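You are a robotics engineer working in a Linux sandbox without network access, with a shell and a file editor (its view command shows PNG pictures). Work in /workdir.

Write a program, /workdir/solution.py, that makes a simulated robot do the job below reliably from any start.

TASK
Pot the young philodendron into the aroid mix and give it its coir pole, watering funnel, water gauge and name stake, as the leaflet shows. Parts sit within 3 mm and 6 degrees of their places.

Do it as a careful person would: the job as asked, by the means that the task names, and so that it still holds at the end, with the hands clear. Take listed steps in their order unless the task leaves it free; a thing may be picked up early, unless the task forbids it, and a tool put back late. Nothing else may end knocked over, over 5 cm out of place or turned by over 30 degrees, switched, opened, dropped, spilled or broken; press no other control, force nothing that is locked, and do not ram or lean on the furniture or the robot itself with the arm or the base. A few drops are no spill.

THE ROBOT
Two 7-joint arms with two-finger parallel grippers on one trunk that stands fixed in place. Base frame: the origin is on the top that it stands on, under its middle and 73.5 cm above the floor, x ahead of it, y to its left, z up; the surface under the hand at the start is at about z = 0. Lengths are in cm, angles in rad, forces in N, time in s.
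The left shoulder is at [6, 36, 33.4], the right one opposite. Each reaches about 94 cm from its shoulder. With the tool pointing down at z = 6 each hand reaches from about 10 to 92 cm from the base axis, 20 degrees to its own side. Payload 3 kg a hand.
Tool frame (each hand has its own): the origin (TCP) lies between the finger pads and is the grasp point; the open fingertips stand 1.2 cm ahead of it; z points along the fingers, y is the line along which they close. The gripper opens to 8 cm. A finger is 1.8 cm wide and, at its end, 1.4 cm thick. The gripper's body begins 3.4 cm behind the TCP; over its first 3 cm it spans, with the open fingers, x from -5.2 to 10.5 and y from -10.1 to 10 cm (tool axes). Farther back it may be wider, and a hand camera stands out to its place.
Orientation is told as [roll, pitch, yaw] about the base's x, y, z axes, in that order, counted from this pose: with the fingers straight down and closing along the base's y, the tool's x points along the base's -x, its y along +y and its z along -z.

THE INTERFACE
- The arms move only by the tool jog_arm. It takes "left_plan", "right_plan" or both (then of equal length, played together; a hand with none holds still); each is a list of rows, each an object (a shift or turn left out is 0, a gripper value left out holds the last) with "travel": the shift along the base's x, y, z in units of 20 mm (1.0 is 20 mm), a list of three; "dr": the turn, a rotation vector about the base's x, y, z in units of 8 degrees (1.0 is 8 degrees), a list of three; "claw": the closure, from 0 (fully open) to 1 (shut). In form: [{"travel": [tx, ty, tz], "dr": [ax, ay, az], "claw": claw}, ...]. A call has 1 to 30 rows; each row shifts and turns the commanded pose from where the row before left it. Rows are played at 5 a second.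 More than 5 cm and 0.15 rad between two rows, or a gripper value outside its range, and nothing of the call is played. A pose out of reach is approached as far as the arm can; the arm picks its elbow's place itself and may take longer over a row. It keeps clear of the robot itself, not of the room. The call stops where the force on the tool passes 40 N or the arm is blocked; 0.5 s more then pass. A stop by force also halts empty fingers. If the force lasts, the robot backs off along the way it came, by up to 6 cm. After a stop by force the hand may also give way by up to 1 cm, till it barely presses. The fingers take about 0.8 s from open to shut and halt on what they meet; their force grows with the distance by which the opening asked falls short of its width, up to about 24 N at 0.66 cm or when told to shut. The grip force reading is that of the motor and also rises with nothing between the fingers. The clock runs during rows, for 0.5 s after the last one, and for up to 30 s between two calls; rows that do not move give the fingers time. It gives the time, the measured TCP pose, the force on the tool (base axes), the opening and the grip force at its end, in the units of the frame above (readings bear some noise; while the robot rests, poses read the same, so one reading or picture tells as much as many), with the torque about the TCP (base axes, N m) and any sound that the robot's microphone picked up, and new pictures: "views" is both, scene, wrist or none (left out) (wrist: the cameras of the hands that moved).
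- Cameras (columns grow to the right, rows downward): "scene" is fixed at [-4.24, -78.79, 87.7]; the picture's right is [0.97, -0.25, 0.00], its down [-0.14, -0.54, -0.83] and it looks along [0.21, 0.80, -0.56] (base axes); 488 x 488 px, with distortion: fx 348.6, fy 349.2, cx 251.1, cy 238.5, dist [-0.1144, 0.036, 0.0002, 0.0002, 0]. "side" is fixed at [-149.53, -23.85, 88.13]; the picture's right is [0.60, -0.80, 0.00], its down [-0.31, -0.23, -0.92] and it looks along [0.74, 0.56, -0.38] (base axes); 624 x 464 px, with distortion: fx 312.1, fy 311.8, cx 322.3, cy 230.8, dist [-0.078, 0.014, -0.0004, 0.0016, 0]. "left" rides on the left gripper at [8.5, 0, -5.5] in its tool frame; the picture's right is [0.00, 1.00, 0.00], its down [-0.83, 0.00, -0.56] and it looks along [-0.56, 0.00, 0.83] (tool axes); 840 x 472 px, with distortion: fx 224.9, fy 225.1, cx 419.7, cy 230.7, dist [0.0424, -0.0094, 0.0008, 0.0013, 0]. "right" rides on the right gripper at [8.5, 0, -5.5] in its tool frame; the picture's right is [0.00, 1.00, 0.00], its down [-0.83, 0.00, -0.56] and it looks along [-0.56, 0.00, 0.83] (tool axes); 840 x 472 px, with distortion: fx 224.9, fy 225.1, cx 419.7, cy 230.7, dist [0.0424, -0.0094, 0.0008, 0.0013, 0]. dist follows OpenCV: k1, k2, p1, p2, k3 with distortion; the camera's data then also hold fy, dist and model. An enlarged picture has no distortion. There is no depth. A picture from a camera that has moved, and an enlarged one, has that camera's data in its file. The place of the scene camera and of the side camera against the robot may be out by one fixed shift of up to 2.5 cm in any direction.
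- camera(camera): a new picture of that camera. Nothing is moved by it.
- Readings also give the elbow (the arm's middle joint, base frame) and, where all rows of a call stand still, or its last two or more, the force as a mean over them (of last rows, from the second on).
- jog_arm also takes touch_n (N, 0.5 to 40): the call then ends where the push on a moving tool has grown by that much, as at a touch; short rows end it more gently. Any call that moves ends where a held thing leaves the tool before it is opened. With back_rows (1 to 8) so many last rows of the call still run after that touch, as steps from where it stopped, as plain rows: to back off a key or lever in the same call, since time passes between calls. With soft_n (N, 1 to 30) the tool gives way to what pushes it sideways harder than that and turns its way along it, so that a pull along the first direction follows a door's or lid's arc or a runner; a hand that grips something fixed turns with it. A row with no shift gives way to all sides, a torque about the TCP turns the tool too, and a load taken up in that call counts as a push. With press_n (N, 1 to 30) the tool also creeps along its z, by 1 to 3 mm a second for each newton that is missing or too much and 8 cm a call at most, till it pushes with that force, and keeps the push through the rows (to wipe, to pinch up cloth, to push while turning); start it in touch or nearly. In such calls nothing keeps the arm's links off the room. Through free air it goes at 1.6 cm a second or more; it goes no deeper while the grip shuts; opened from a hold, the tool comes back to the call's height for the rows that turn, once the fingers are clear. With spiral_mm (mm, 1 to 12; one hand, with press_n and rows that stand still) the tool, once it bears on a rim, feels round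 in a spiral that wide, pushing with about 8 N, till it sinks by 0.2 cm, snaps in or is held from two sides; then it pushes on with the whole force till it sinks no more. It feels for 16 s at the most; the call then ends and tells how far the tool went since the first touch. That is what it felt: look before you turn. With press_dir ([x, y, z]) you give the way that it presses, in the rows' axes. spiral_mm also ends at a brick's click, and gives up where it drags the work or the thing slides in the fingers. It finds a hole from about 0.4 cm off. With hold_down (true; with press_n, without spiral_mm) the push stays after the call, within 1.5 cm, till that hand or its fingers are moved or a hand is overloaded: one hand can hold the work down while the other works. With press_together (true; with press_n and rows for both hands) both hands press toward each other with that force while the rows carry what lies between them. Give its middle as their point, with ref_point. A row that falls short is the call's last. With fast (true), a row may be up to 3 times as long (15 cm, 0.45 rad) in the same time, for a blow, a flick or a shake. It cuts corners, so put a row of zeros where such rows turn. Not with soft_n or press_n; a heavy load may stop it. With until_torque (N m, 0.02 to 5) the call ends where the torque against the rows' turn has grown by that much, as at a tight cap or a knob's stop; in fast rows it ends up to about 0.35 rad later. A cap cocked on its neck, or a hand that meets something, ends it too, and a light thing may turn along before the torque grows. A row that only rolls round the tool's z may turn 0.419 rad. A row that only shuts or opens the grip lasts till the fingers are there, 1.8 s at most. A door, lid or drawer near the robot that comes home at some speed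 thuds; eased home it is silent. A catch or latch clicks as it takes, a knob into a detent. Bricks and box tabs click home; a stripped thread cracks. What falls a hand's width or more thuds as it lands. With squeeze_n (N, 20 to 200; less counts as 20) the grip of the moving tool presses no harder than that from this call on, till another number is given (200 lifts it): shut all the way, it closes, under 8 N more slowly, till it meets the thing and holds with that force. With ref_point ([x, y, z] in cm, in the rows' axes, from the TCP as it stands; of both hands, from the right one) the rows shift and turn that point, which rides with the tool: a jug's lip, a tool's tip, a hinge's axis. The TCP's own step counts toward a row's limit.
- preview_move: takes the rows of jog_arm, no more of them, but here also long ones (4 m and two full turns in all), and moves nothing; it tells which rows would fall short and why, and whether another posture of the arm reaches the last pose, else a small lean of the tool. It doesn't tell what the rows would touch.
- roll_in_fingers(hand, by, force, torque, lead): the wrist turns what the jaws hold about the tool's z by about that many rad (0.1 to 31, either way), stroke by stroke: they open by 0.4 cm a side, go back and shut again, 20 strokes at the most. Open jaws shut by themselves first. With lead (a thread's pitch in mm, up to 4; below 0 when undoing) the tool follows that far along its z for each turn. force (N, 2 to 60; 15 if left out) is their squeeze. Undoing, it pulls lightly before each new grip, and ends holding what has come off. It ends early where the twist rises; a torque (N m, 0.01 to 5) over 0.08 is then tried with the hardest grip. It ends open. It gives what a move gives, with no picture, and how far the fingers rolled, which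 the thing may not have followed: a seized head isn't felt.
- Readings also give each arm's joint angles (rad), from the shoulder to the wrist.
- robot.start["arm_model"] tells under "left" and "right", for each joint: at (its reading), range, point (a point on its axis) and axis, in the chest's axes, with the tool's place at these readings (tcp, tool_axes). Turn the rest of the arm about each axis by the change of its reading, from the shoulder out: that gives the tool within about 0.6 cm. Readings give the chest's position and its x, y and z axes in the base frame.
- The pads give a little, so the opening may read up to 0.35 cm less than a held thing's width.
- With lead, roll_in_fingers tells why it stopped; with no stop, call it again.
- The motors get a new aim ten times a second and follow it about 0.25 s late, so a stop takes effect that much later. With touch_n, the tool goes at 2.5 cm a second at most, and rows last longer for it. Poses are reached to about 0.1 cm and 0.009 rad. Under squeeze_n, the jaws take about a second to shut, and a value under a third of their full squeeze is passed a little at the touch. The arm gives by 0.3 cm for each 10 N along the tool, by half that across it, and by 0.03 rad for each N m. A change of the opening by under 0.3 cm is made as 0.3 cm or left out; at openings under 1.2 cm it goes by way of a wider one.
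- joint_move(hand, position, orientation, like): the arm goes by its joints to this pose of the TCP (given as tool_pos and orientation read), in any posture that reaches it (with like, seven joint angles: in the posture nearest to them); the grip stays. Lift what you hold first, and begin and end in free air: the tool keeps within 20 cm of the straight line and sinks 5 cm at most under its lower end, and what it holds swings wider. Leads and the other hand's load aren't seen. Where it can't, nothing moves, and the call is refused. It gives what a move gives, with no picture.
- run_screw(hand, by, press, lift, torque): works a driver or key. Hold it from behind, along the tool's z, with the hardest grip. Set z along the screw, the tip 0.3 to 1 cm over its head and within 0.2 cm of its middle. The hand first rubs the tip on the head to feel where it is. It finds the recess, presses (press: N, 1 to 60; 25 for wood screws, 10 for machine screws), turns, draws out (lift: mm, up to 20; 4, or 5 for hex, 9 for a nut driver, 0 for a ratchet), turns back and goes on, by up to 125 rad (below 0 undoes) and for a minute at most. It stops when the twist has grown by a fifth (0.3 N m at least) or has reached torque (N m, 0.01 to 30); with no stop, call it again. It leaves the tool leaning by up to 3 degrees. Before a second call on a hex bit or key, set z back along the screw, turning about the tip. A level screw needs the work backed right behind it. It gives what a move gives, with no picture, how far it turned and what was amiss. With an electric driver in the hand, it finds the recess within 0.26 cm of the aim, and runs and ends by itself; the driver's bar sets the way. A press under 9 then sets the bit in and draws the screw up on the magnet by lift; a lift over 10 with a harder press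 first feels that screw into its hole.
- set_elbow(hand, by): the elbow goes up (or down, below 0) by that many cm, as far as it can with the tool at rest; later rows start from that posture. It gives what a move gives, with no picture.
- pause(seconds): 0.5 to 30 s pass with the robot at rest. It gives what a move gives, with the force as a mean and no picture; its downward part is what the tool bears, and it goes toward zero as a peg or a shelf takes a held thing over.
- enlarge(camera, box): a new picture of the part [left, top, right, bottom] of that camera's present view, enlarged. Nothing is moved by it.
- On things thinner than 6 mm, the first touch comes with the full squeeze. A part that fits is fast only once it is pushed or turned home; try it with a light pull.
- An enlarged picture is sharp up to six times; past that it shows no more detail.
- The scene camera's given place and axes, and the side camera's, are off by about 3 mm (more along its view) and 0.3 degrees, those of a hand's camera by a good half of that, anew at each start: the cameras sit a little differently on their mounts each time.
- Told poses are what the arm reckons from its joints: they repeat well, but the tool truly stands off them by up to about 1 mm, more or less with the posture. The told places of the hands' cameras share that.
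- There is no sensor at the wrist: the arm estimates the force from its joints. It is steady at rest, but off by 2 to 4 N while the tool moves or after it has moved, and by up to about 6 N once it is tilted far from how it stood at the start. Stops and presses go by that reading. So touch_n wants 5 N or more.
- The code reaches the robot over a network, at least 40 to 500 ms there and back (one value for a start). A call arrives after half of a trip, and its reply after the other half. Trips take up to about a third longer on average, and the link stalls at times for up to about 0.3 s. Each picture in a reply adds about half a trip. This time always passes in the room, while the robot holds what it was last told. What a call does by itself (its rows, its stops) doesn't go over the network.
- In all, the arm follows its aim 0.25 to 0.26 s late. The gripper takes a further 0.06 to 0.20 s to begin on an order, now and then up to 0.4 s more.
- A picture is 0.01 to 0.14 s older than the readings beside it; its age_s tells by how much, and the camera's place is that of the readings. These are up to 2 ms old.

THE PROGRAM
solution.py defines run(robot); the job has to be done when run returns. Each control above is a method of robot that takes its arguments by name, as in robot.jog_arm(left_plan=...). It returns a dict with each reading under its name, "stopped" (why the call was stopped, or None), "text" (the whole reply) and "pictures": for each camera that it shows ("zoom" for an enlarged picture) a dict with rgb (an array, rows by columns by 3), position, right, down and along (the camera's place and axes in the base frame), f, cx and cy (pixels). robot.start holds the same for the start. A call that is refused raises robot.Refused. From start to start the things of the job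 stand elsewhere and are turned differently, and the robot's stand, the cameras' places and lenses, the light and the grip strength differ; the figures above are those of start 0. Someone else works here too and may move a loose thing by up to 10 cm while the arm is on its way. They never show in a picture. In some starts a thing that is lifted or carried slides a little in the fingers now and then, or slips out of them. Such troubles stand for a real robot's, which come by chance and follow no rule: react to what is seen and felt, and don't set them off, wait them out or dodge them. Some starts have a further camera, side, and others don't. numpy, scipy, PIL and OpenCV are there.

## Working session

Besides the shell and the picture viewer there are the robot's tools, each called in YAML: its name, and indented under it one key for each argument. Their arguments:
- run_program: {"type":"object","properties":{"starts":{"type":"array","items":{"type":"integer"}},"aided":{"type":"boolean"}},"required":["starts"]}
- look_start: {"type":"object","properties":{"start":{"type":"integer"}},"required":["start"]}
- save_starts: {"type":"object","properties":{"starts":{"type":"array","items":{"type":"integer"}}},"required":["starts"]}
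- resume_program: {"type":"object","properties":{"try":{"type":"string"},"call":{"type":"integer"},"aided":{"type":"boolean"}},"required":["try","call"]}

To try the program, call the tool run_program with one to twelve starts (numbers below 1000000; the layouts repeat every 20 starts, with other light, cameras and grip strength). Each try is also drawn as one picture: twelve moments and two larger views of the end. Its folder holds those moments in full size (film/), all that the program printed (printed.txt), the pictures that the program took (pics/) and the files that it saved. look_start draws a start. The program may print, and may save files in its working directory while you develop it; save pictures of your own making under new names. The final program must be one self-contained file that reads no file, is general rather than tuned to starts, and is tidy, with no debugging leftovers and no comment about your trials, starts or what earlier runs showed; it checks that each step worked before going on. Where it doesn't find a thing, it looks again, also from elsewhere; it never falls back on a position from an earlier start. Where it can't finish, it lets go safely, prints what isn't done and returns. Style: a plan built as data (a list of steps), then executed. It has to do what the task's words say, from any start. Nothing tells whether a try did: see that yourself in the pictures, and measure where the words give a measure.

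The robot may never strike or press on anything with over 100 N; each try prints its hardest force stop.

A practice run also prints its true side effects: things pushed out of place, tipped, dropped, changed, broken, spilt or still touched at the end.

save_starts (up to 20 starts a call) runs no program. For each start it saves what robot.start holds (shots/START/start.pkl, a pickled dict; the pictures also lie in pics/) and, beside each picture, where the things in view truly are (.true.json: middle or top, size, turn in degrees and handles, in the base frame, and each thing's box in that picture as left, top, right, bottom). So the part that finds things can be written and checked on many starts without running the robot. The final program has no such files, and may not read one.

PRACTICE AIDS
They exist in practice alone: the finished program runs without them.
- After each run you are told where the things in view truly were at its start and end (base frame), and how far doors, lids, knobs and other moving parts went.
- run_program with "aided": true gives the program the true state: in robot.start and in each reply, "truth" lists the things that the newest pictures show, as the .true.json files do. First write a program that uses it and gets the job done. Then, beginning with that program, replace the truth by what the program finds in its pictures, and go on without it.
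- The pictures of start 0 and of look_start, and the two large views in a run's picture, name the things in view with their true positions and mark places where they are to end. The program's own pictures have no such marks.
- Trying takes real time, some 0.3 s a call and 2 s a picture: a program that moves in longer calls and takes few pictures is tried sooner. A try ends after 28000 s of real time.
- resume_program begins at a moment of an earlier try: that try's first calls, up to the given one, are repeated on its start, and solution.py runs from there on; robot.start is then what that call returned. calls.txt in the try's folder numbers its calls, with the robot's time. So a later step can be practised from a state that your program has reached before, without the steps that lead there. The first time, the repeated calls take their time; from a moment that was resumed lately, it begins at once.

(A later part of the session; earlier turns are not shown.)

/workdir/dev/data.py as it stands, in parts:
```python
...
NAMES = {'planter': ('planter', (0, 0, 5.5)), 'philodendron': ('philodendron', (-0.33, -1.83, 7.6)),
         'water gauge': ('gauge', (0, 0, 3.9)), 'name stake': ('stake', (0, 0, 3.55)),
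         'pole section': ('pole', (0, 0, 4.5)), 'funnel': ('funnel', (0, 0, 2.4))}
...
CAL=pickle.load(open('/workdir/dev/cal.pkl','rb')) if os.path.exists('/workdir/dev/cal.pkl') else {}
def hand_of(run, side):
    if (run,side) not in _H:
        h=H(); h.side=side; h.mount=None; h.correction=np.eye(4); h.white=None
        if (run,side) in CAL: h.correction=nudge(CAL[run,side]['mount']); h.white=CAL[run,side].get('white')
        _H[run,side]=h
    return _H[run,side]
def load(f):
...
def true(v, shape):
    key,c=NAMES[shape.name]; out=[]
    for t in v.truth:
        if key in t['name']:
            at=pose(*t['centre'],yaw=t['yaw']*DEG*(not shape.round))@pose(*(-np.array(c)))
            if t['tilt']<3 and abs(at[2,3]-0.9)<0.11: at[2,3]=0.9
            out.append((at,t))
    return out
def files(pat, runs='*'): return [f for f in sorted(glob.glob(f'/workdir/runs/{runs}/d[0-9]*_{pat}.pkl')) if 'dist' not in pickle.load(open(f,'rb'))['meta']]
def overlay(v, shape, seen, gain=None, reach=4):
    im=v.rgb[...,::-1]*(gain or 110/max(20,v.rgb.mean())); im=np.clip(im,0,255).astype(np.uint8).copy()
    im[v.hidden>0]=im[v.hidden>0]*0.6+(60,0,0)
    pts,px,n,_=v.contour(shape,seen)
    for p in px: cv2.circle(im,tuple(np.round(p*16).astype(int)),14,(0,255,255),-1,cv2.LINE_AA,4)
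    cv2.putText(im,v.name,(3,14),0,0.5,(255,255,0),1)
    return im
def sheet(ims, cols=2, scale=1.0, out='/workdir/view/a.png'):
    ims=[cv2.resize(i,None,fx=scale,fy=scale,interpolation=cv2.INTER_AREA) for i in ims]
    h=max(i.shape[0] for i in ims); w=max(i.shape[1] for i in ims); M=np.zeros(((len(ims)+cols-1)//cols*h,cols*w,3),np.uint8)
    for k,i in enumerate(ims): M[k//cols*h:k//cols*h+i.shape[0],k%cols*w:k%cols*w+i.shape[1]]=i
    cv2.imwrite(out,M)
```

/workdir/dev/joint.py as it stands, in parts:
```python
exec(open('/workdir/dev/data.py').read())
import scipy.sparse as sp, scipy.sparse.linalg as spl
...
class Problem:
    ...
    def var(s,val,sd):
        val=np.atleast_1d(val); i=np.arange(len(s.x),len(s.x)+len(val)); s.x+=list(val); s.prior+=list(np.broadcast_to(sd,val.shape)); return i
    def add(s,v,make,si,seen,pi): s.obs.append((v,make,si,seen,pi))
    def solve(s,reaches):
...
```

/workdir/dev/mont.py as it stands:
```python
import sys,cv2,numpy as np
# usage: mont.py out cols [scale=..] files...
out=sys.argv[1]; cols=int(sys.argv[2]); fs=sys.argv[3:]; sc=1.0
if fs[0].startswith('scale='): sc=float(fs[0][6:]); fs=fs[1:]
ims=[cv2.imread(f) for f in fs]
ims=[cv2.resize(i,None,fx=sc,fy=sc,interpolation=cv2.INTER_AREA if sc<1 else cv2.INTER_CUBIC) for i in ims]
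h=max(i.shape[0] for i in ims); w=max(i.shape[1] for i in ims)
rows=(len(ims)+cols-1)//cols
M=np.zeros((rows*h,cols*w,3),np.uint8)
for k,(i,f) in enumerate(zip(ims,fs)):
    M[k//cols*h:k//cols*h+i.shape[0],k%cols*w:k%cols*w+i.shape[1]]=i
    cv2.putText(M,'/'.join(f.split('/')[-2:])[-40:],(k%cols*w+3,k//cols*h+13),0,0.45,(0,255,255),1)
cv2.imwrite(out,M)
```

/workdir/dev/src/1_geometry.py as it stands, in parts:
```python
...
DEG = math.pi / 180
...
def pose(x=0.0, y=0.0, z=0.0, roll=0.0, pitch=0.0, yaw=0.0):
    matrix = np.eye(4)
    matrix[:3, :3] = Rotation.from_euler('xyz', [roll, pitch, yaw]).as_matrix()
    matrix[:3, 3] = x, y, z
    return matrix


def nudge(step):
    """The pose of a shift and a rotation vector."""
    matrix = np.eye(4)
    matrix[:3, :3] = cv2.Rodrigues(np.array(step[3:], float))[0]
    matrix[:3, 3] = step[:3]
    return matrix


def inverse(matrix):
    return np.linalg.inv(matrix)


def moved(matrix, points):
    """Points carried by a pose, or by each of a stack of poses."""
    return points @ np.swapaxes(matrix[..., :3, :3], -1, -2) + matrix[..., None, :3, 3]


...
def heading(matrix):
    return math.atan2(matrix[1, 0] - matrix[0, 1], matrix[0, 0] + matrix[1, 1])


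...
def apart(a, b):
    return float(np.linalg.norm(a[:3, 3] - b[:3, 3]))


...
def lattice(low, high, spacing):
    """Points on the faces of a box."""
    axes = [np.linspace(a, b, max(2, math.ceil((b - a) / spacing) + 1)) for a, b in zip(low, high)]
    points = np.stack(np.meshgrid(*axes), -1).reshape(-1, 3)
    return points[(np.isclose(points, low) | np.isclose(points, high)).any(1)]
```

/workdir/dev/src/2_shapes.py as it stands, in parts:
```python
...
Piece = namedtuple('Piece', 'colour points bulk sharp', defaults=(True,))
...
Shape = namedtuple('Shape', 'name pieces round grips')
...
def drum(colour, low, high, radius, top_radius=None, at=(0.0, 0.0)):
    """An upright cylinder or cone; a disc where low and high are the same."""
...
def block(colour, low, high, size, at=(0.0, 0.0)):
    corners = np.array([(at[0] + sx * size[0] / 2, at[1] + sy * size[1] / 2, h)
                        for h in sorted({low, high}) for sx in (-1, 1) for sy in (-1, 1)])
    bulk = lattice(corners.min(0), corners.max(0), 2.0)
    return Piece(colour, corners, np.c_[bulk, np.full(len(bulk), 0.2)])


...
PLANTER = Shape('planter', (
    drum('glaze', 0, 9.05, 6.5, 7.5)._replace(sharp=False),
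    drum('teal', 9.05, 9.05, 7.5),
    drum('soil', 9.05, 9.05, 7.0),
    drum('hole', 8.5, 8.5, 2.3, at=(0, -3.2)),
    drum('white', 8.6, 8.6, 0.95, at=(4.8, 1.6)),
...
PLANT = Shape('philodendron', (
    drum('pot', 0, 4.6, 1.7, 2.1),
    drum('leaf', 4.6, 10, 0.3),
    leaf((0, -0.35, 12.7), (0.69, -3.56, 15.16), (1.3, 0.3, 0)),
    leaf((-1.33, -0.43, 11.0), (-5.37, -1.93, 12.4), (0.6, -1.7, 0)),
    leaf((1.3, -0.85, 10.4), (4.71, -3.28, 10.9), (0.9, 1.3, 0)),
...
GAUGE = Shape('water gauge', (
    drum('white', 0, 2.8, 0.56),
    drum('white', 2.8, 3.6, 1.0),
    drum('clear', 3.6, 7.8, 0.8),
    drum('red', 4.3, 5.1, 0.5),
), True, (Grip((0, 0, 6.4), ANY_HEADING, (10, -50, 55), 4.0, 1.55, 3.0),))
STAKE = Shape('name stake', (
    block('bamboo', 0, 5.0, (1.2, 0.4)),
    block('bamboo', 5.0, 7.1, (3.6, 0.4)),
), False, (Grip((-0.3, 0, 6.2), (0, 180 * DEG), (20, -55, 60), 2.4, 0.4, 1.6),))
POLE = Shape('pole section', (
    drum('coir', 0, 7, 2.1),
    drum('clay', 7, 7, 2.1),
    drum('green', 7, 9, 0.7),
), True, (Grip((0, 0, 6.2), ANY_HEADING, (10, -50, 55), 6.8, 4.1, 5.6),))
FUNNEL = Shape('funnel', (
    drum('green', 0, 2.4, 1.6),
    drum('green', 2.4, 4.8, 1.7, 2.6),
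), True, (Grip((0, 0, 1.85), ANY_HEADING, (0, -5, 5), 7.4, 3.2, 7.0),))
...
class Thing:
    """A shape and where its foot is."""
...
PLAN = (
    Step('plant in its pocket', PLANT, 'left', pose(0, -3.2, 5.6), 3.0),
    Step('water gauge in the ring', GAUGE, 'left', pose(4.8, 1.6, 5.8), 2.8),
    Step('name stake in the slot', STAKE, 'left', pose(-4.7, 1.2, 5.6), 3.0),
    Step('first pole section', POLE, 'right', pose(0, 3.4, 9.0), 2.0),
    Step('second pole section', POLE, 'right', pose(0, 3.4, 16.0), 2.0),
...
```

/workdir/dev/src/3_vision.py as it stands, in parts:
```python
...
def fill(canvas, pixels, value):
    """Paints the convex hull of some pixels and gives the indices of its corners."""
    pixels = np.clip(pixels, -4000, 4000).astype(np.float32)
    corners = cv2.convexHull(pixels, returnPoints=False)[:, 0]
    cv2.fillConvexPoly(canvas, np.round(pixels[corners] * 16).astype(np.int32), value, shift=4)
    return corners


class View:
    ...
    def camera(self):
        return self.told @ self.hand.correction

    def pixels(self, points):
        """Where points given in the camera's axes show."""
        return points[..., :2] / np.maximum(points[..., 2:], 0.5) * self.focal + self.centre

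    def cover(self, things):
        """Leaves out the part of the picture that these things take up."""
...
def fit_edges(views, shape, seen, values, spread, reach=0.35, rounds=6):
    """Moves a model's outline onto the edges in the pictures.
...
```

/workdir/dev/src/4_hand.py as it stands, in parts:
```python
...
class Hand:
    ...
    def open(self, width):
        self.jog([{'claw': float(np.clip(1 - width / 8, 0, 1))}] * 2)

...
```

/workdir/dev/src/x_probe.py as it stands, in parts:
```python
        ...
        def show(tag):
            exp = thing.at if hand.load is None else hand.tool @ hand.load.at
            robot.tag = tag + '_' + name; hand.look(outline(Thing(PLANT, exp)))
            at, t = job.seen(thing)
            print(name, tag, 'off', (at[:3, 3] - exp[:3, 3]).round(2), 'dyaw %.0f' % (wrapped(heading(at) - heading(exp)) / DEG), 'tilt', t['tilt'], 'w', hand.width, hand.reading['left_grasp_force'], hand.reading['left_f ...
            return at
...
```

View /workdir/view/a.png

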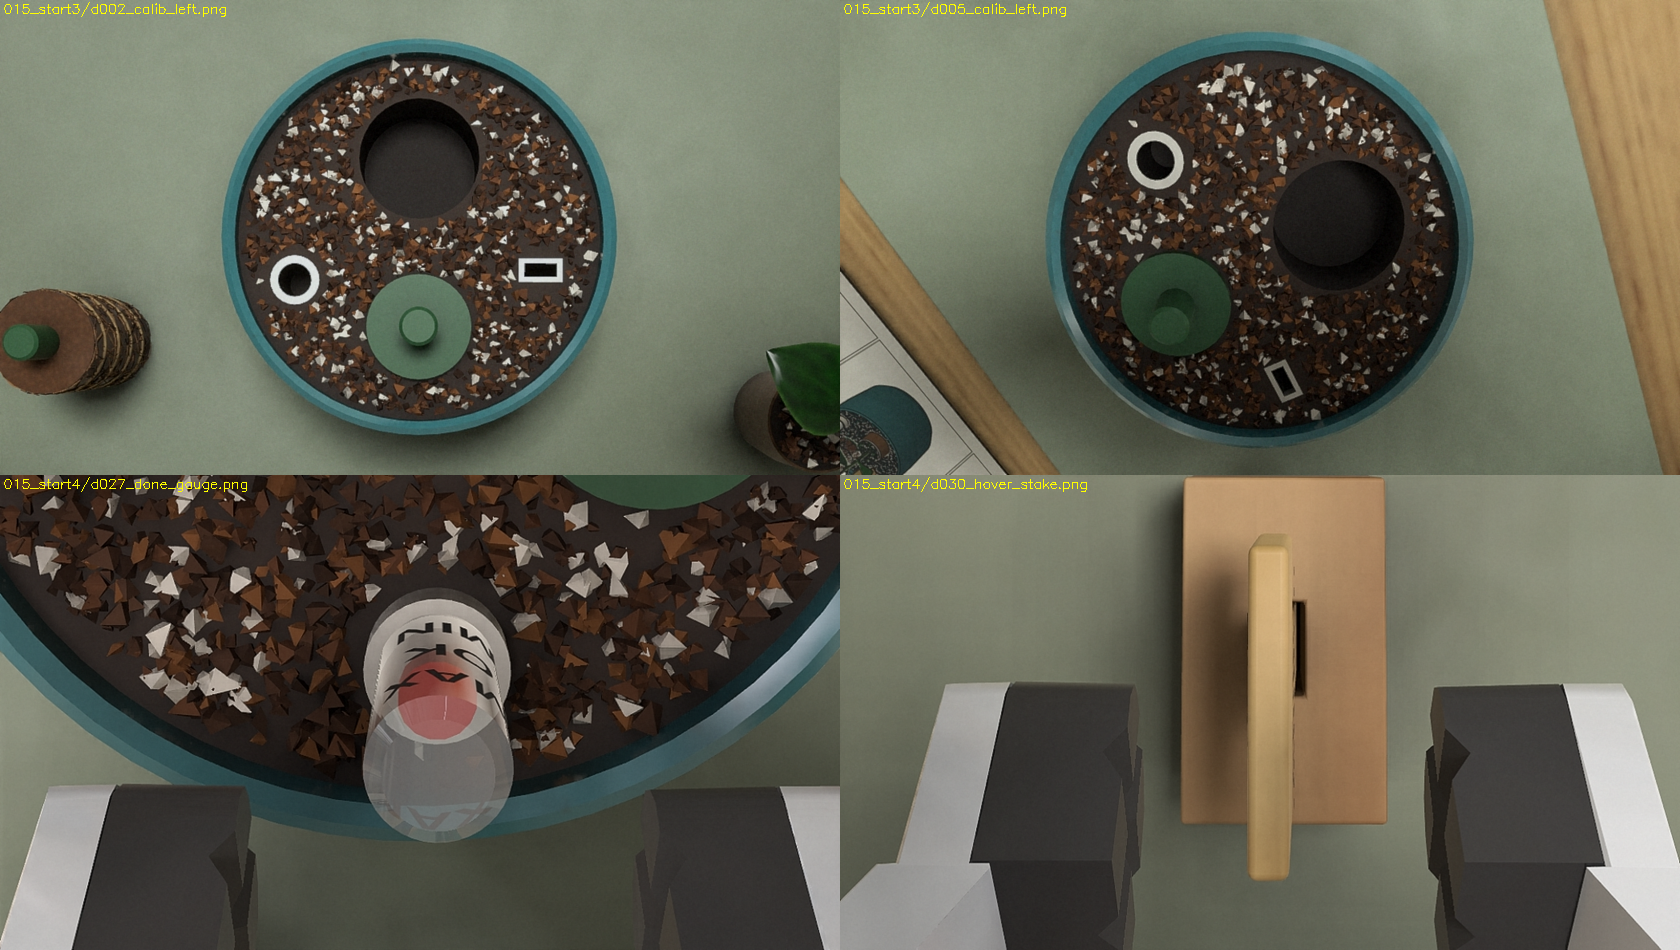

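```bash
cd /workdir/dev; cat > t_joint2.py <<'E'
exec(open('/workdir/dev/joint.py').read())
def planter(p):
    return Shape('planter',(drum('glaze',0,p[0],6.5,p[1])._replace(sharp=False),drum('teal',p[0],p[0],p[1]),drum('soil',p[3],p[3],p[2]),
      drum('hole',p[4],p[4],p[5],at=(p[6],p[7])),drum('white',p[8],p[8],p[9],at=(p[10],p[11])),drum('hole',p[8],p[8],p[12],at=(p[10],p[11])),
      block('white',p[13],p[13],(p[14],p[15]),at=(p[16],p[17])),block('hole',p[13],p[13],(p[18],p[19]),at=(p[16],p[17])),
      drum('green',8.5,p[20],p[21],at=(p[22],p[23])),drum('green',9.0,p[24],p[25],at=(p[22],p[23]))),False,())
_pads={}
def pads(width):
    if width not in _pads:
        def make(p):
            x1,z1,z0,y1,y2,x0,y3=p
            pts=np.array([(x1,0,z1),(x1,y1,z1),(x1,y2,z0),(x1,0,z0)])+(0,width/2,0)
            return Shape('pads',tuple(Piece('pad',pts*(1,s,1),None) for s in (-1,1)),False,())
        _pads[width]=make
    return _pads[width]
pr=Problem()
sd=np.full(26,.2); 
if len(sys.argv)>1: sd[[6,7,10,11,16,17,22,23]]=.0005
PL=pr.var([9.05,7.5,7.0,9.05,8.5,2.3,0,-3.2,8.6,.95,4.8,1.6,.65,8.6,1.75,.95,-4.7,1.2,1.3,.5,9.0,2.0,0,3.4,10.9,.7],sd)
PD=pr.var([.87,1.148,-.249,.937,.942,-1.1,.85],[0.1,.3,.3,.2,.2,.3,.2])
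runs=sorted({f.split('/')[-2] for f in files('calib_left')}); M={}; show=[]; PP=[]
for run in runs:
    for side in ('left','right'):
        h=hand_of(run,side); V=[load(f) for f in files('calib_'+side,run)]
        at=true(V[0],PLANTER)[0][0]; c=CAL[run,side]
        m=pr.var(np.zeros(6),[.17]*3+[.003]*3); M[run,side]=m
        p0=pr.var(np.r_[at[:3,3],heading(at)],[.05,.05,.05,.004]); PP.append((p0,at))
        if side=='left':
            for f in files('over_gauge',run)[:1]:
                v=load(f); v.cover([Thing(PLANT,at@PLAN[0].seat),Thing(GAUGE,true(v,GAUGE)[0][0])]); V.append(v)
        for v in V:
            p=pr.var(np.zeros(3),[.04,.04,.04])
            pr.add(v,planter,PL,lambda x,v: inverse(v.told@nudge(x[7:]))@pose(*(x[:3]+x[4:7]),yaw=x[3]),np.r_[p0,p,m])
        F=[load(f) for f in files('around_*',run)+files('hover_*',run)+files('survey_*',run)]
        F=[v for v in F if v.side==side and v.width>2]
        for v in F:
            v.hidden[:]=0
            for s in (-1,1): fill(v.hidden,v.pixels(moved(inverse(h.mount@h.correction),lattice((.8,s*v.width/2-.25,-1),(.9,s*v.width/2+.25,1.6),99) if s else 0)),1)
            pr.add(v,pads(v.width),PD,lambda x,v: inverse(v.hand.mount@nudge(x)),m)
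        show+=F[2:3]
x=np.array(pr.x)
for k,m in M.items(): x[m]=CAL[k]['mount']
pr.sol=x
x=pr.solve([.3,.2,.12,.08,.06,.06])
print('planter',x[PL]); print('pads',x[PD])
for k,m in M.items(): print(k,x[m][:3],x[m][3:]/DEG); CAL[k]['mount']=x[m]
print('mean',np.mean([x[m] for m in M.values()],0),'sd',np.std([x[m] for m in M.values()],0))
e=np.array([x[p][:3]-at[:3,3] for p,at in PP]); print('pose err',e.mean(0),e.std(0))
if len(sys.argv)>2: pickle.dump(CAL,open('/workdir/dev/cal.pkl','wb'))
E
(python t_joint2.py | tail -22 | grep -v start) & (python t_joint2.py fix | tail -22 | grep -v start > /tmp/b.txt); wait; echo; cat /tmp/b.txt
```

```text
reach 0.06 n 45575 support 0.841
reach 0.06 n 45585 support 0.841
planter [ 8.893  7.518  6.996  8.919  8.3    2.32   0.    -3.102  8.342  0.966  4.807  1.603  0.61   8.355  1.735  0.954 -4.709  1.198  1.212  0.46   8.751  2.013 -0.001  3.408 10.786  0.602]
pads [ 0.812  1.174 -0.334  0.945  0.948 -1.1    0.85 ]
mean [ 0.006 -0.011  0.069 -0.    -0.    -0.   ] sd [0.085 0.122 0.206 0.002 0.002 0.002]
pose err [-0.028  0.019  0.042] [0.055 0.045 0.037]

reach 0.06 n 45556 support 0.784
reach 0.06 n 45563 support 0.784
planter [ 8.903  7.518  6.996  8.929  7.916  2.345 -0.    -3.199  8.369  0.965  4.8    1.6    0.609  8.379  1.733  0.953 -4.7    1.2    1.212  0.46   8.781  2.011  0.     3.4   10.798  0.611]
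pads [ 0.812  1.167 -0.341  0.945  0.948 -1.1    0.85 ]
mean [ 0.006 -0.005  0.062 -0.    -0.    -0.   ] sd [0.085 0.122 0.206 0.002 0.002 0.002]
pose err [-0.027  0.019  0.04 ] [0.055 0.045 0.037]
```

```bash
cd /workdir/dev; cat > t_par.py <<'E'
exec(open('/workdir/dev/data.py').read())
p=[8.893,7.518,6.996,8.919,8.3,2.32,0.,-3.102,8.342,0.966,4.807,1.603,0.61,8.355,1.735,0.954,-4.709,1.198,1.212,0.46,8.751,2.013,-0.001,3.408,10.786,0.602]
src=open('t_joint2.py').read(); exec(src[src.index('def planter'):src.index('_pads=')])
S=planter(p); S=S._replace(pieces=S.pieces[:-1])
rows=[]
for run in sorted({f.split('/')[-2] for f in files('calib_left')}):
  for side in ('left','right'):
    V=[load(f) for f in files('calib_'+side,run)]; at=true(V[0],PLANTER)[0][0]
    # triangulate: bearing of the planter's top centre from each view
    A=[];b=[];ds=[]
    for v in V:
        f=fit_edges([v],S,lambda x,v: inverse(v.camera)@pose(*x[:3],yaw=x[3]),np.r_[at[:3,3],heading(at)],[.5,.5,.5,.02])
        P=f.values[:3]+(0,0,8.6); d=P-v.camera[:3,3]; r=np.linalg.norm(d); d/=r; Q=np.eye(3)-np.outer(d,d); A.append(Q); b.append(Q@P); ds.append(P[2]-8.6-.9)
    X=np.linalg.lstsq(np.concatenate(A),np.concatenate(b),rcond=None)[0]
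    print(run,side,(X-at[:3,3]-(0,0,8.6)).round(2),np.round(ds,2)); rows.append(X-at[:3,3]-(0,0,8.6))
print(np.mean(rows,0),np.std(rows,0))
E
python t_joint2.py fix2 >/dev/null 2>&1 & python t_par.py; wait
```

```text
012_start0 left [0.01 0.01 0.18] [0.1  0.11 0.13 0.15]
012_start0 right [-0.07  0.16  0.07] [0.05 0.07 0.06 0.05]
012_start5 left [ 0.08 -0.03  0.25] [0.11 0.12 0.14 0.12]
012_start5 right [0.01 0.05 0.15] [0.01 0.03 0.04 0.04]
015_start1 left [-0.11  0.05  0.18] [0.03 0.02 0.05 0.03]
015_start1 right [-0.16 -0.03  0.13] [0.02 0.04 0.03 0.05]
015_start2 left [-0.03 -0.    0.09] [0.05 0.07 0.07 0.03]
015_start2 right [0.05 0.05 0.12] [0.08 0.12 0.14 0.13]
015_start3 left [-0.1   0.01  0.15] [0.02 0.01 0.02 0.01]
015_start3 right [-0.04  0.07  0.24] [0.13 0.15 0.16 0.14]
015_start4 left [0.   0.03 0.22] [0.1  0.09 0.11 0.14]
015_start4 right [-0.11  0.02  0.09] [0.   0.05 0.06 0.07]
015_start6 left [-0.06 -0.03  0.19] [0.06 0.09 0.09 0.1 ]
015_start6 right [0.02 0.01 0.18] [0.07 0.11 0.1  0.11]
015_start7 left [-0.05  0.05  0.22] [0.03 0.08 0.09 0.1 ]
015_start7 right [-0.   -0.07  0.1 ] [-0.02  0.04  0.05  0.02]
[-0.035  0.022  0.161] [0.063 0.051 0.055]
```

```bash
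cd /workdir; ls runs/00[3-9]*/ runs/01[01]*/ | grep png | head -80 | tr '\n' ' '; ls runs/003_start0/pics | wc -l; python dev/mont.py view/a.png 2 runs/015_start4/d*_hover_gauge.png $(ls runs/015_start4/d*_hover_pole.png | head -1) runs/015_start4/d*_hover_funnel.png runs/015_start4/d*_hover_philodendron.png $(ls runs/015_start4/d*_done_pole.png | head -1) runs/015_start4/d*_high_gauge.png
```

```text
film.png l1.png leaf.png leafz.png leafz00.png leafz01.png leafz10.png leafz11.png leafz20.png leafz21.png leafz30.png leafz31.png r1.png top1.png top2.png above.png above_full.png film.png final.png final_full.png funnel_obl.png funnel_obl_full.png gauge_obl.png gauge_obl2.png gauge_obl2_full.png gauge_obl_full.png gs_top.png gs_top_full.png pl_obl.png pl_obl2.png pl_obl2_full.png pl_obl_full.png pl_top.png pl_top_full.png plant_obl.png plant_obl2.png plant_obl2_full.png plant_obl_full.png plant_top.png plant_top_full.png pole_obl.png pole_obl_full.png r_top.png r_top_full.png stake_obl.png stake_obl2.png stake_obl2_full.png stake_obl_full.png film.png grip0.png grip0_full.png grip1.png grip1_full.png grip2.png grip2_full.png grip3.png grip3_full.png grip_full.png plant0.png plant0_full.png plant1.png plant1_full.png plant2.png plant2_full.png plant3.png plant3_full.png plant4.png plant4_full.png plant5.png plant5_full.png plant6.png plant6_full.png plant7.png plant7_full.png plant8.png plant8_full.png a0.png a1.png a2.png a3.png 36
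```

View /workdir/view/a.png

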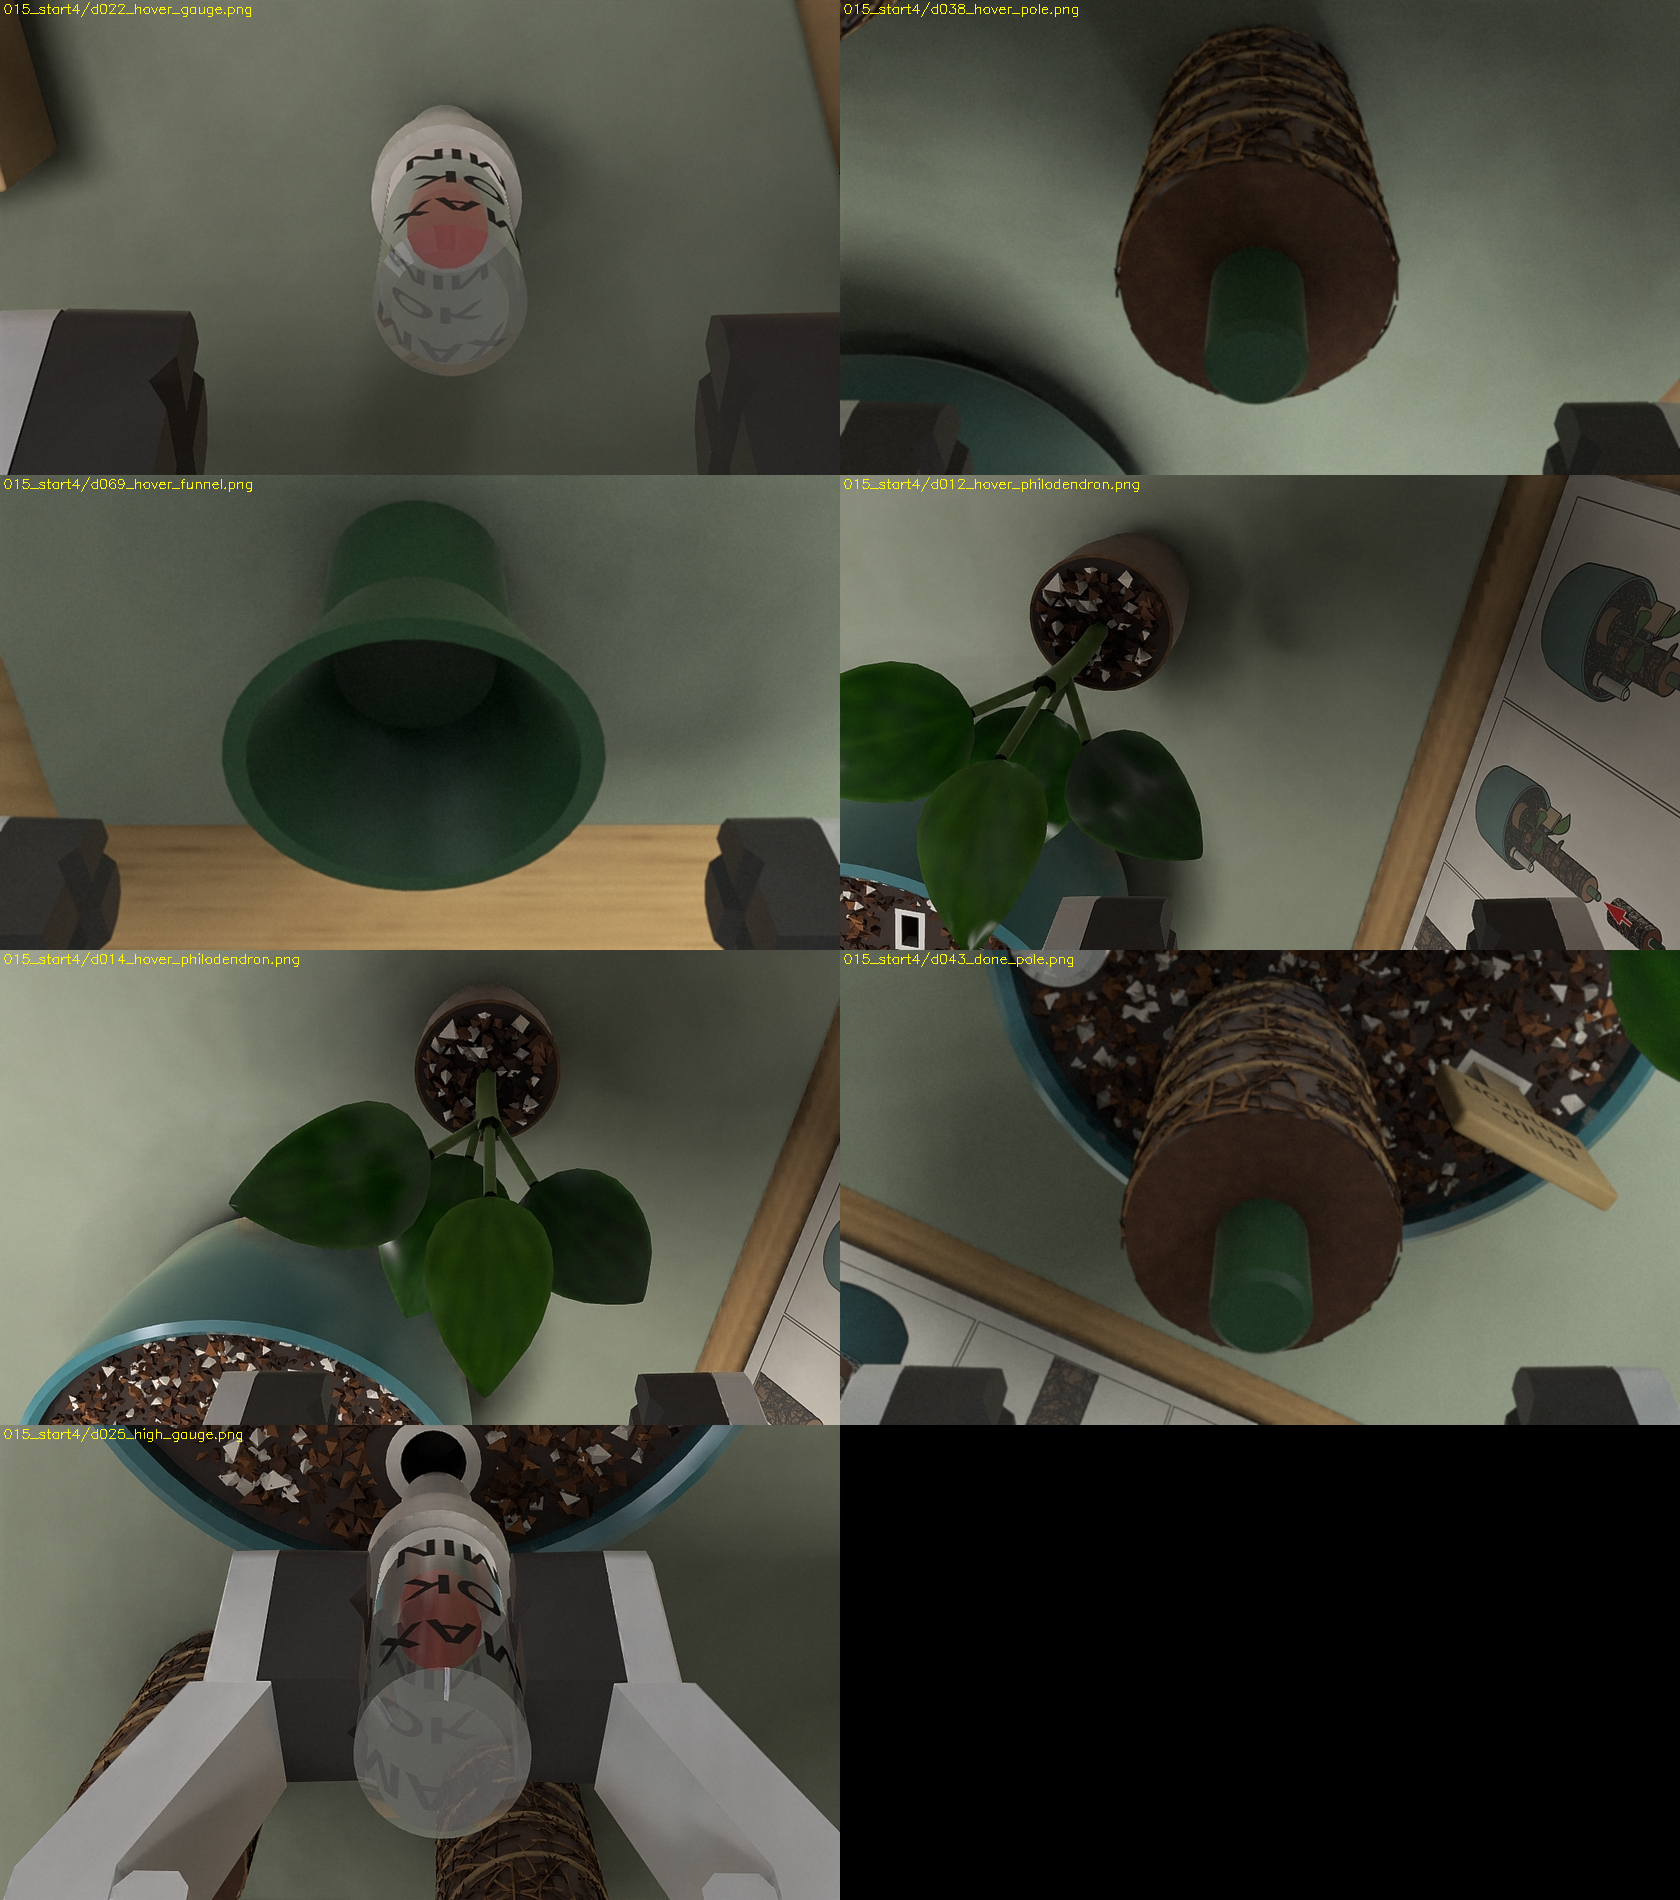

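```bash
cd /workdir; R=runs/004_start0; python dev/mont.py view/a.png 3 scale=0.7 $R/stake_obl.png $R/stake_obl2.png $R/gauge_obl.png $R/plant_obl.png $R/plant_obl2.png $R/funnel_obl.png; ls runs/005_start0 runs/004_start0| grep -v png | head -20
```

```text
runs/004_start0:
above.pkl
above_full.pkl
calls.txt
film
final.pkl
final_full.pkl
funnel_obl.pkl
funnel_obl_full.pkl
gauge_obl.pkl
gauge_obl2.pkl
gauge_obl2_full.pkl
gauge_obl_full.pkl
gs_top.pkl
gs_top_full.pkl
pics
pl_obl.pkl
pl_obl2.pkl
pl_obl2_full.pkl
pl_obl_full.pkl
```

View /workdir/view/a.png

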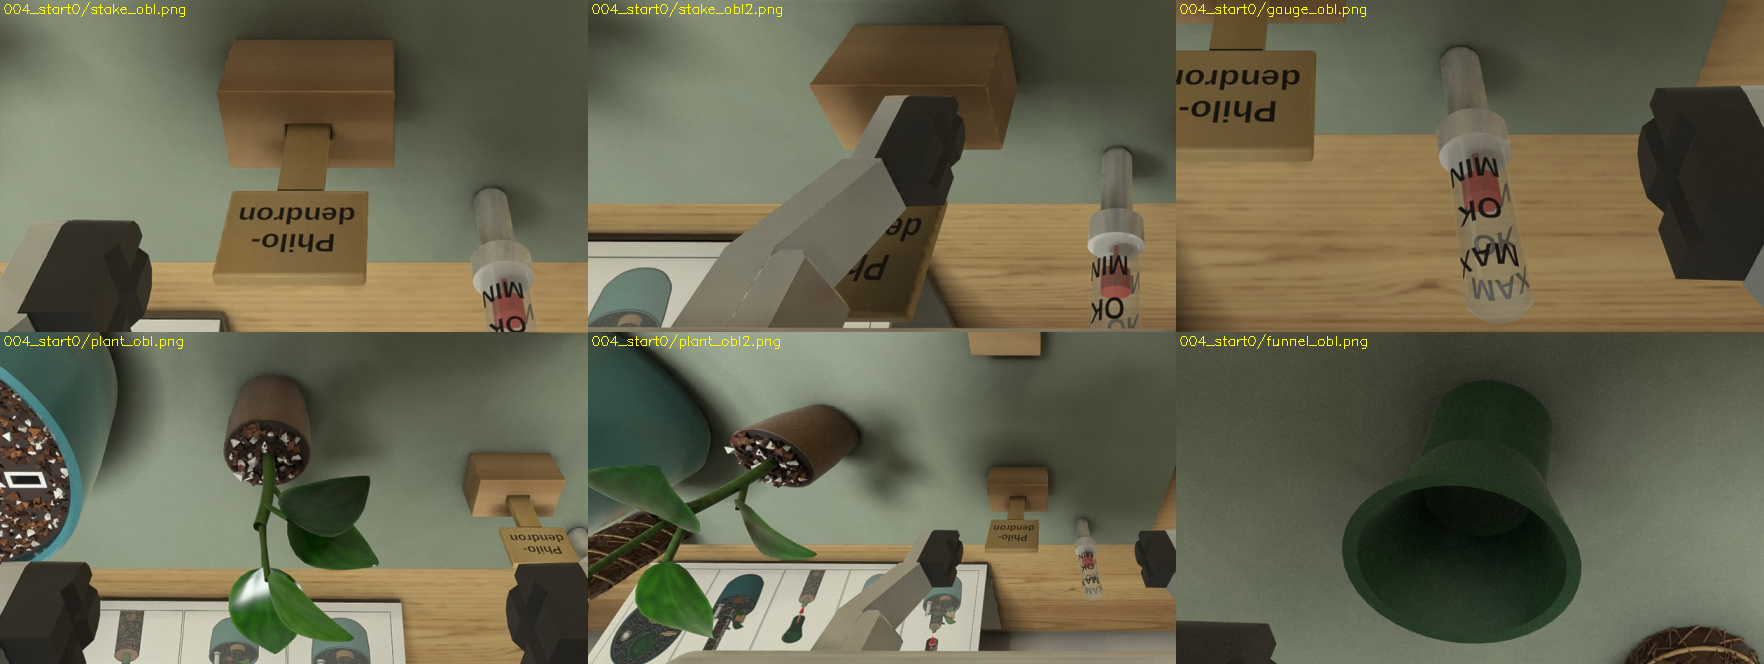

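```bash
cd /workdir/dev; python - <<'E'
import re
s=open('t_joint2.py').read()
s=s.replace("if len(sys.argv)>1: sd[[6,7,10,11,16,17,22,23]]=.0005","sd[[1,6,10,11,16,17,22,23,8,13,20]]=.0002")
s=s.replace("[9.05,7.5,7.0,9.05,8.5,2.3,0,-3.2,8.6,.95,4.8,1.6,.65,8.6,1.75,.95,-4.7,1.2,1.3,.5,9.0,2.0,0,3.4,10.9,.7]","[9.05,7.5,7.0,9.05,8.5,2.3,0,-3.1,8.53,.95,4.8,1.6,.61,8.53,1.73,.95,-4.7,1.2,1.21,.46,8.93,2.0,0,3.4,10.9,.7]")
open('t_joint2.py','w').write(s)
E
python t_joint2.py a b | tail -21 | grep -v start
cat > t_parts.py <<'E'
exec(open('/workdir/dev/joint.py').read())
def leaf2(p):
    base,tip,side,arch=p[:3],p[3:6],p[6:9],p[9:12]
    along=np.linspace(0,1,12)[:,None]**1.3
    rib=base+along*(tip-base)+np.sin(math.pi*along)*arch
    half=np.sin(math.pi*along**p[12])**p[13]*side if False else np.abs(np.sin(math.pi*along**p[12]))**p[13]*side
    o=np.concatenate([rib+half,(rib-half)[1:-1]]); return Piece('leaf',o,None)
def rod(a,b,r):
    turn=np.linspace(0,math.tau,8,endpoint=False); ring=np.c_[r*np.cos(turn),r*np.sin(turn),0*turn]
    return Piece('stem',np.r_[ring+a,ring+b],None)
M={
'pole':(POLE,lambda p: Shape('p',(drum('coir',0,7,p[0]),drum('clay',p[1],p[1],p[2]),drum('green',7,p[3],p[4])),True,()),[2.1,7,2.05,8.9,.7],[.2,.2,.2,.2,.2]),
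'funnel':(FUNNEL,lambda p: Shape('p',(drum('green',0,p[0],p[1]),drum('green',p[0],p[2],p[3],p[4]),drum('hole',p[2],p[2],p[5])),True,()),[2.4,1.6,4.8,1.65,2.6,2.3],[.3,.2,.2,.2,.2,.2]),
'gauge':(GAUGE,lambda p: Shape('p',(drum('white',0,p[0],p[1]),drum('white',p[0],p[2],p[3]),drum('clear',p[2],p[4],p[5]),drum('red',p[6],p[7],p[8])),True,()),[2.8,.56,3.6,1.0,7.8,.8,4.3,5.1,.5],[.2]*9),
'plant':(PLANT,lambda p: Shape('p',(drum('pot',0,p[0],p[1],p[2]),drum('soil',p[0],p[0],p[3]),rod(p[4:7],p[7:10],p[10]),*[leaf2(np.r_[p[13+12*k:25+12*k],p[11],p[12]]) for k in range(4)]),False,()),
   [4.6,1.7,2.1,1.9, 0,0,4.6,0,0,10,.27, .75,.8,  -0.2,-1.6,9.5,-0.99,-5.81,9.9,1.6,-0.3,0,0,0,0, 1.3,-0.85,10.4,4.71,-3.28,10.9,0.9,1.3,0,0,0,0, -1.33,-0.43,11.0,-5.37,-1.93,12.4,0.6,-1.7,0,0,0,0, 0,-0.35,12.7,0.69,-3.56,15.16,1.3,0.3,0,0,0,0],
   [.2]*4+[.2,.2,.001,.3,.3,.3,.05,.1,.2]+[.4]*48),
}
name=sys.argv[1]; S,make,x0,sd=M[name]
pr=Problem(); P=pr.var(x0,sd); show=[]
key=NAMES[S.name][0]; side='right' if name in('pole','funnel') else 'left'
F=files('survey_'+side)[::3]+sum([files(t+'_'+key) for t in ('top','hover','around')+(('done',) if name in('gauge','plant') else ())],[])
if name=='plant': F+=files('top_gauge')+files('top_stake')+files('survey_left')[1::3]+files('calib_left')
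if name=='pole': F=F[::2]
for f in F:
    if (f.split('/')[-2],side) not in CAL: continue
    for k in range(3):
        v=load(f); T=true(v,S)
        if k>=len(T): break
        at,t=T[k]; c=moved(inverse(v.camera),np.array([t['centre']]))[0]; px=v.pixels(c)
        if t['tilt']>1 or c[2]<3 or not(0<px[0]<840 and 0<px[1]<474) or (name in('pole','funnel') and at[2,3]>2): continue
        v.cover([Thing(Q,a) for Q in (PLANT,POLE,FUNNEL,STAKE,GAUGE) for a,u in true(v,Q) if u is not t and u['centre'][2]>t['centre'][2]-.5 and apart(a,v.camera)<apart(at,v.camera)+3])
        p=pr.var(np.r_[at[:3,3],heading(at)],[.06,.06,.04,.008])
        pr.add(v,make,P,lambda x,v: inverse(v.camera)@pose(*x[:3],yaw=x[3]),p); show.append((v,p,at))
x=pr.solve([.5,.4,.3,.2,.12,.08,.06,.06] if name=='plant' else [.25,.15,.1,.07,.06])
print(name,len(show),x[P].round(2).tolist())
e=np.array([x[p]-np.r_[at[:3,3],heading(at)] for v,p,at in show]); print(e.mean(0),e.std(0))
pick=show[::max(1,len(show)//6)][:6]
sheet([overlay(v,make(x[P]),inverse(v.camera)@pose(*x[p][:3],yaw=x[p][3])) for v,p,at in pick],3,.75,f'/workdir/view/{name}.png')
E
(python t_parts.py pole | tail -3; python t_parts.py funnel | tail -3;python t_parts.py gauge | tail -3) & python t_parts.py plant | tail -3; wait
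```

```text
reach 0.06 n 45601 support 0.838
planter [ 9.08   7.5    6.981  9.099  8.483  2.315 -0.    -3.096  8.53   0.963  4.8    1.6    0.608  8.53   1.732  0.952 -4.7    1.2    1.21   0.459  8.93   2.009  0.     3.4   10.845  0.683]
pads [ 0.839  1.088 -0.421  0.945  0.948 -1.1    0.85 ]
mean [ 0.005  0.019 -0.019 -0.    -0.    -0.   ] sd [0.085 0.122 0.206 0.002 0.002 0.002]
pose err [-0.032  0.02   0.006] [0.054 0.047 0.038]
reach 0.06 n 13029 support 0.507
pole 64 [2.15, 6.95, 2.14, 8.86, 0.7]
[ 0.013  0.016 -0.015 -0.   ] [0.056 0.067 0.03  0.   ]
reach 0.06 n 7281 support 0.715
funnel 38 [2.45, 1.58, 4.79, 1.6, 2.58, 2.26]
[-0.011  0.011 -0.008 -0.   ] [0.054 0.068 0.032 0.   ]
reach 0.06 n 14191 support 0.549
plant 45 [4.74, 1.97, 2.38, 2.24, 0.03, -0.25, 4.6, -0.04, -0.1, 9.63, 0.32, 0.61, 0.85, -0.01, -1.69, 9.4, -1.05, -5.8, 9.86, 1.64, -0.56, 0.06, -0.27, -0.07, 0.04, 1.24, -0.92, 10.47, 4.65, -3.28, 10.91, 0.89, 1.37, 0.01, 0.24, -0.11, 0.34, -1.23, -0.62, 10.88, -5.38, -1.94, 12.36, 0.46, -1.65, 0.02, -0.12, 0.1, 0.55, 0.13, -0.34, 12.73, 0.62, -3.57, 15.13, 1.27, 0.19, 0.07, -0.06, 0.02, 0.44]
[ 0.009 -0.004  0.002  0.   ] [0.059 0.042 0.027 0.004]
reach 0.06 n 6757 support 0.655
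gauge 44 [2.66, 0.59, 3.47, 1.01, 7.47, 0.81, 4.26, 4.87, 0.5]
[-0.002 -0.006  0.002  0.   ] [0.043 0.027 0.019 0.   ]
```

```bash
cd /workdir; python dev/mont.py view/a.png 1 scale=0.8 view/plant.png view/gauge.png view/pole.png
```

```text
(no output)
```

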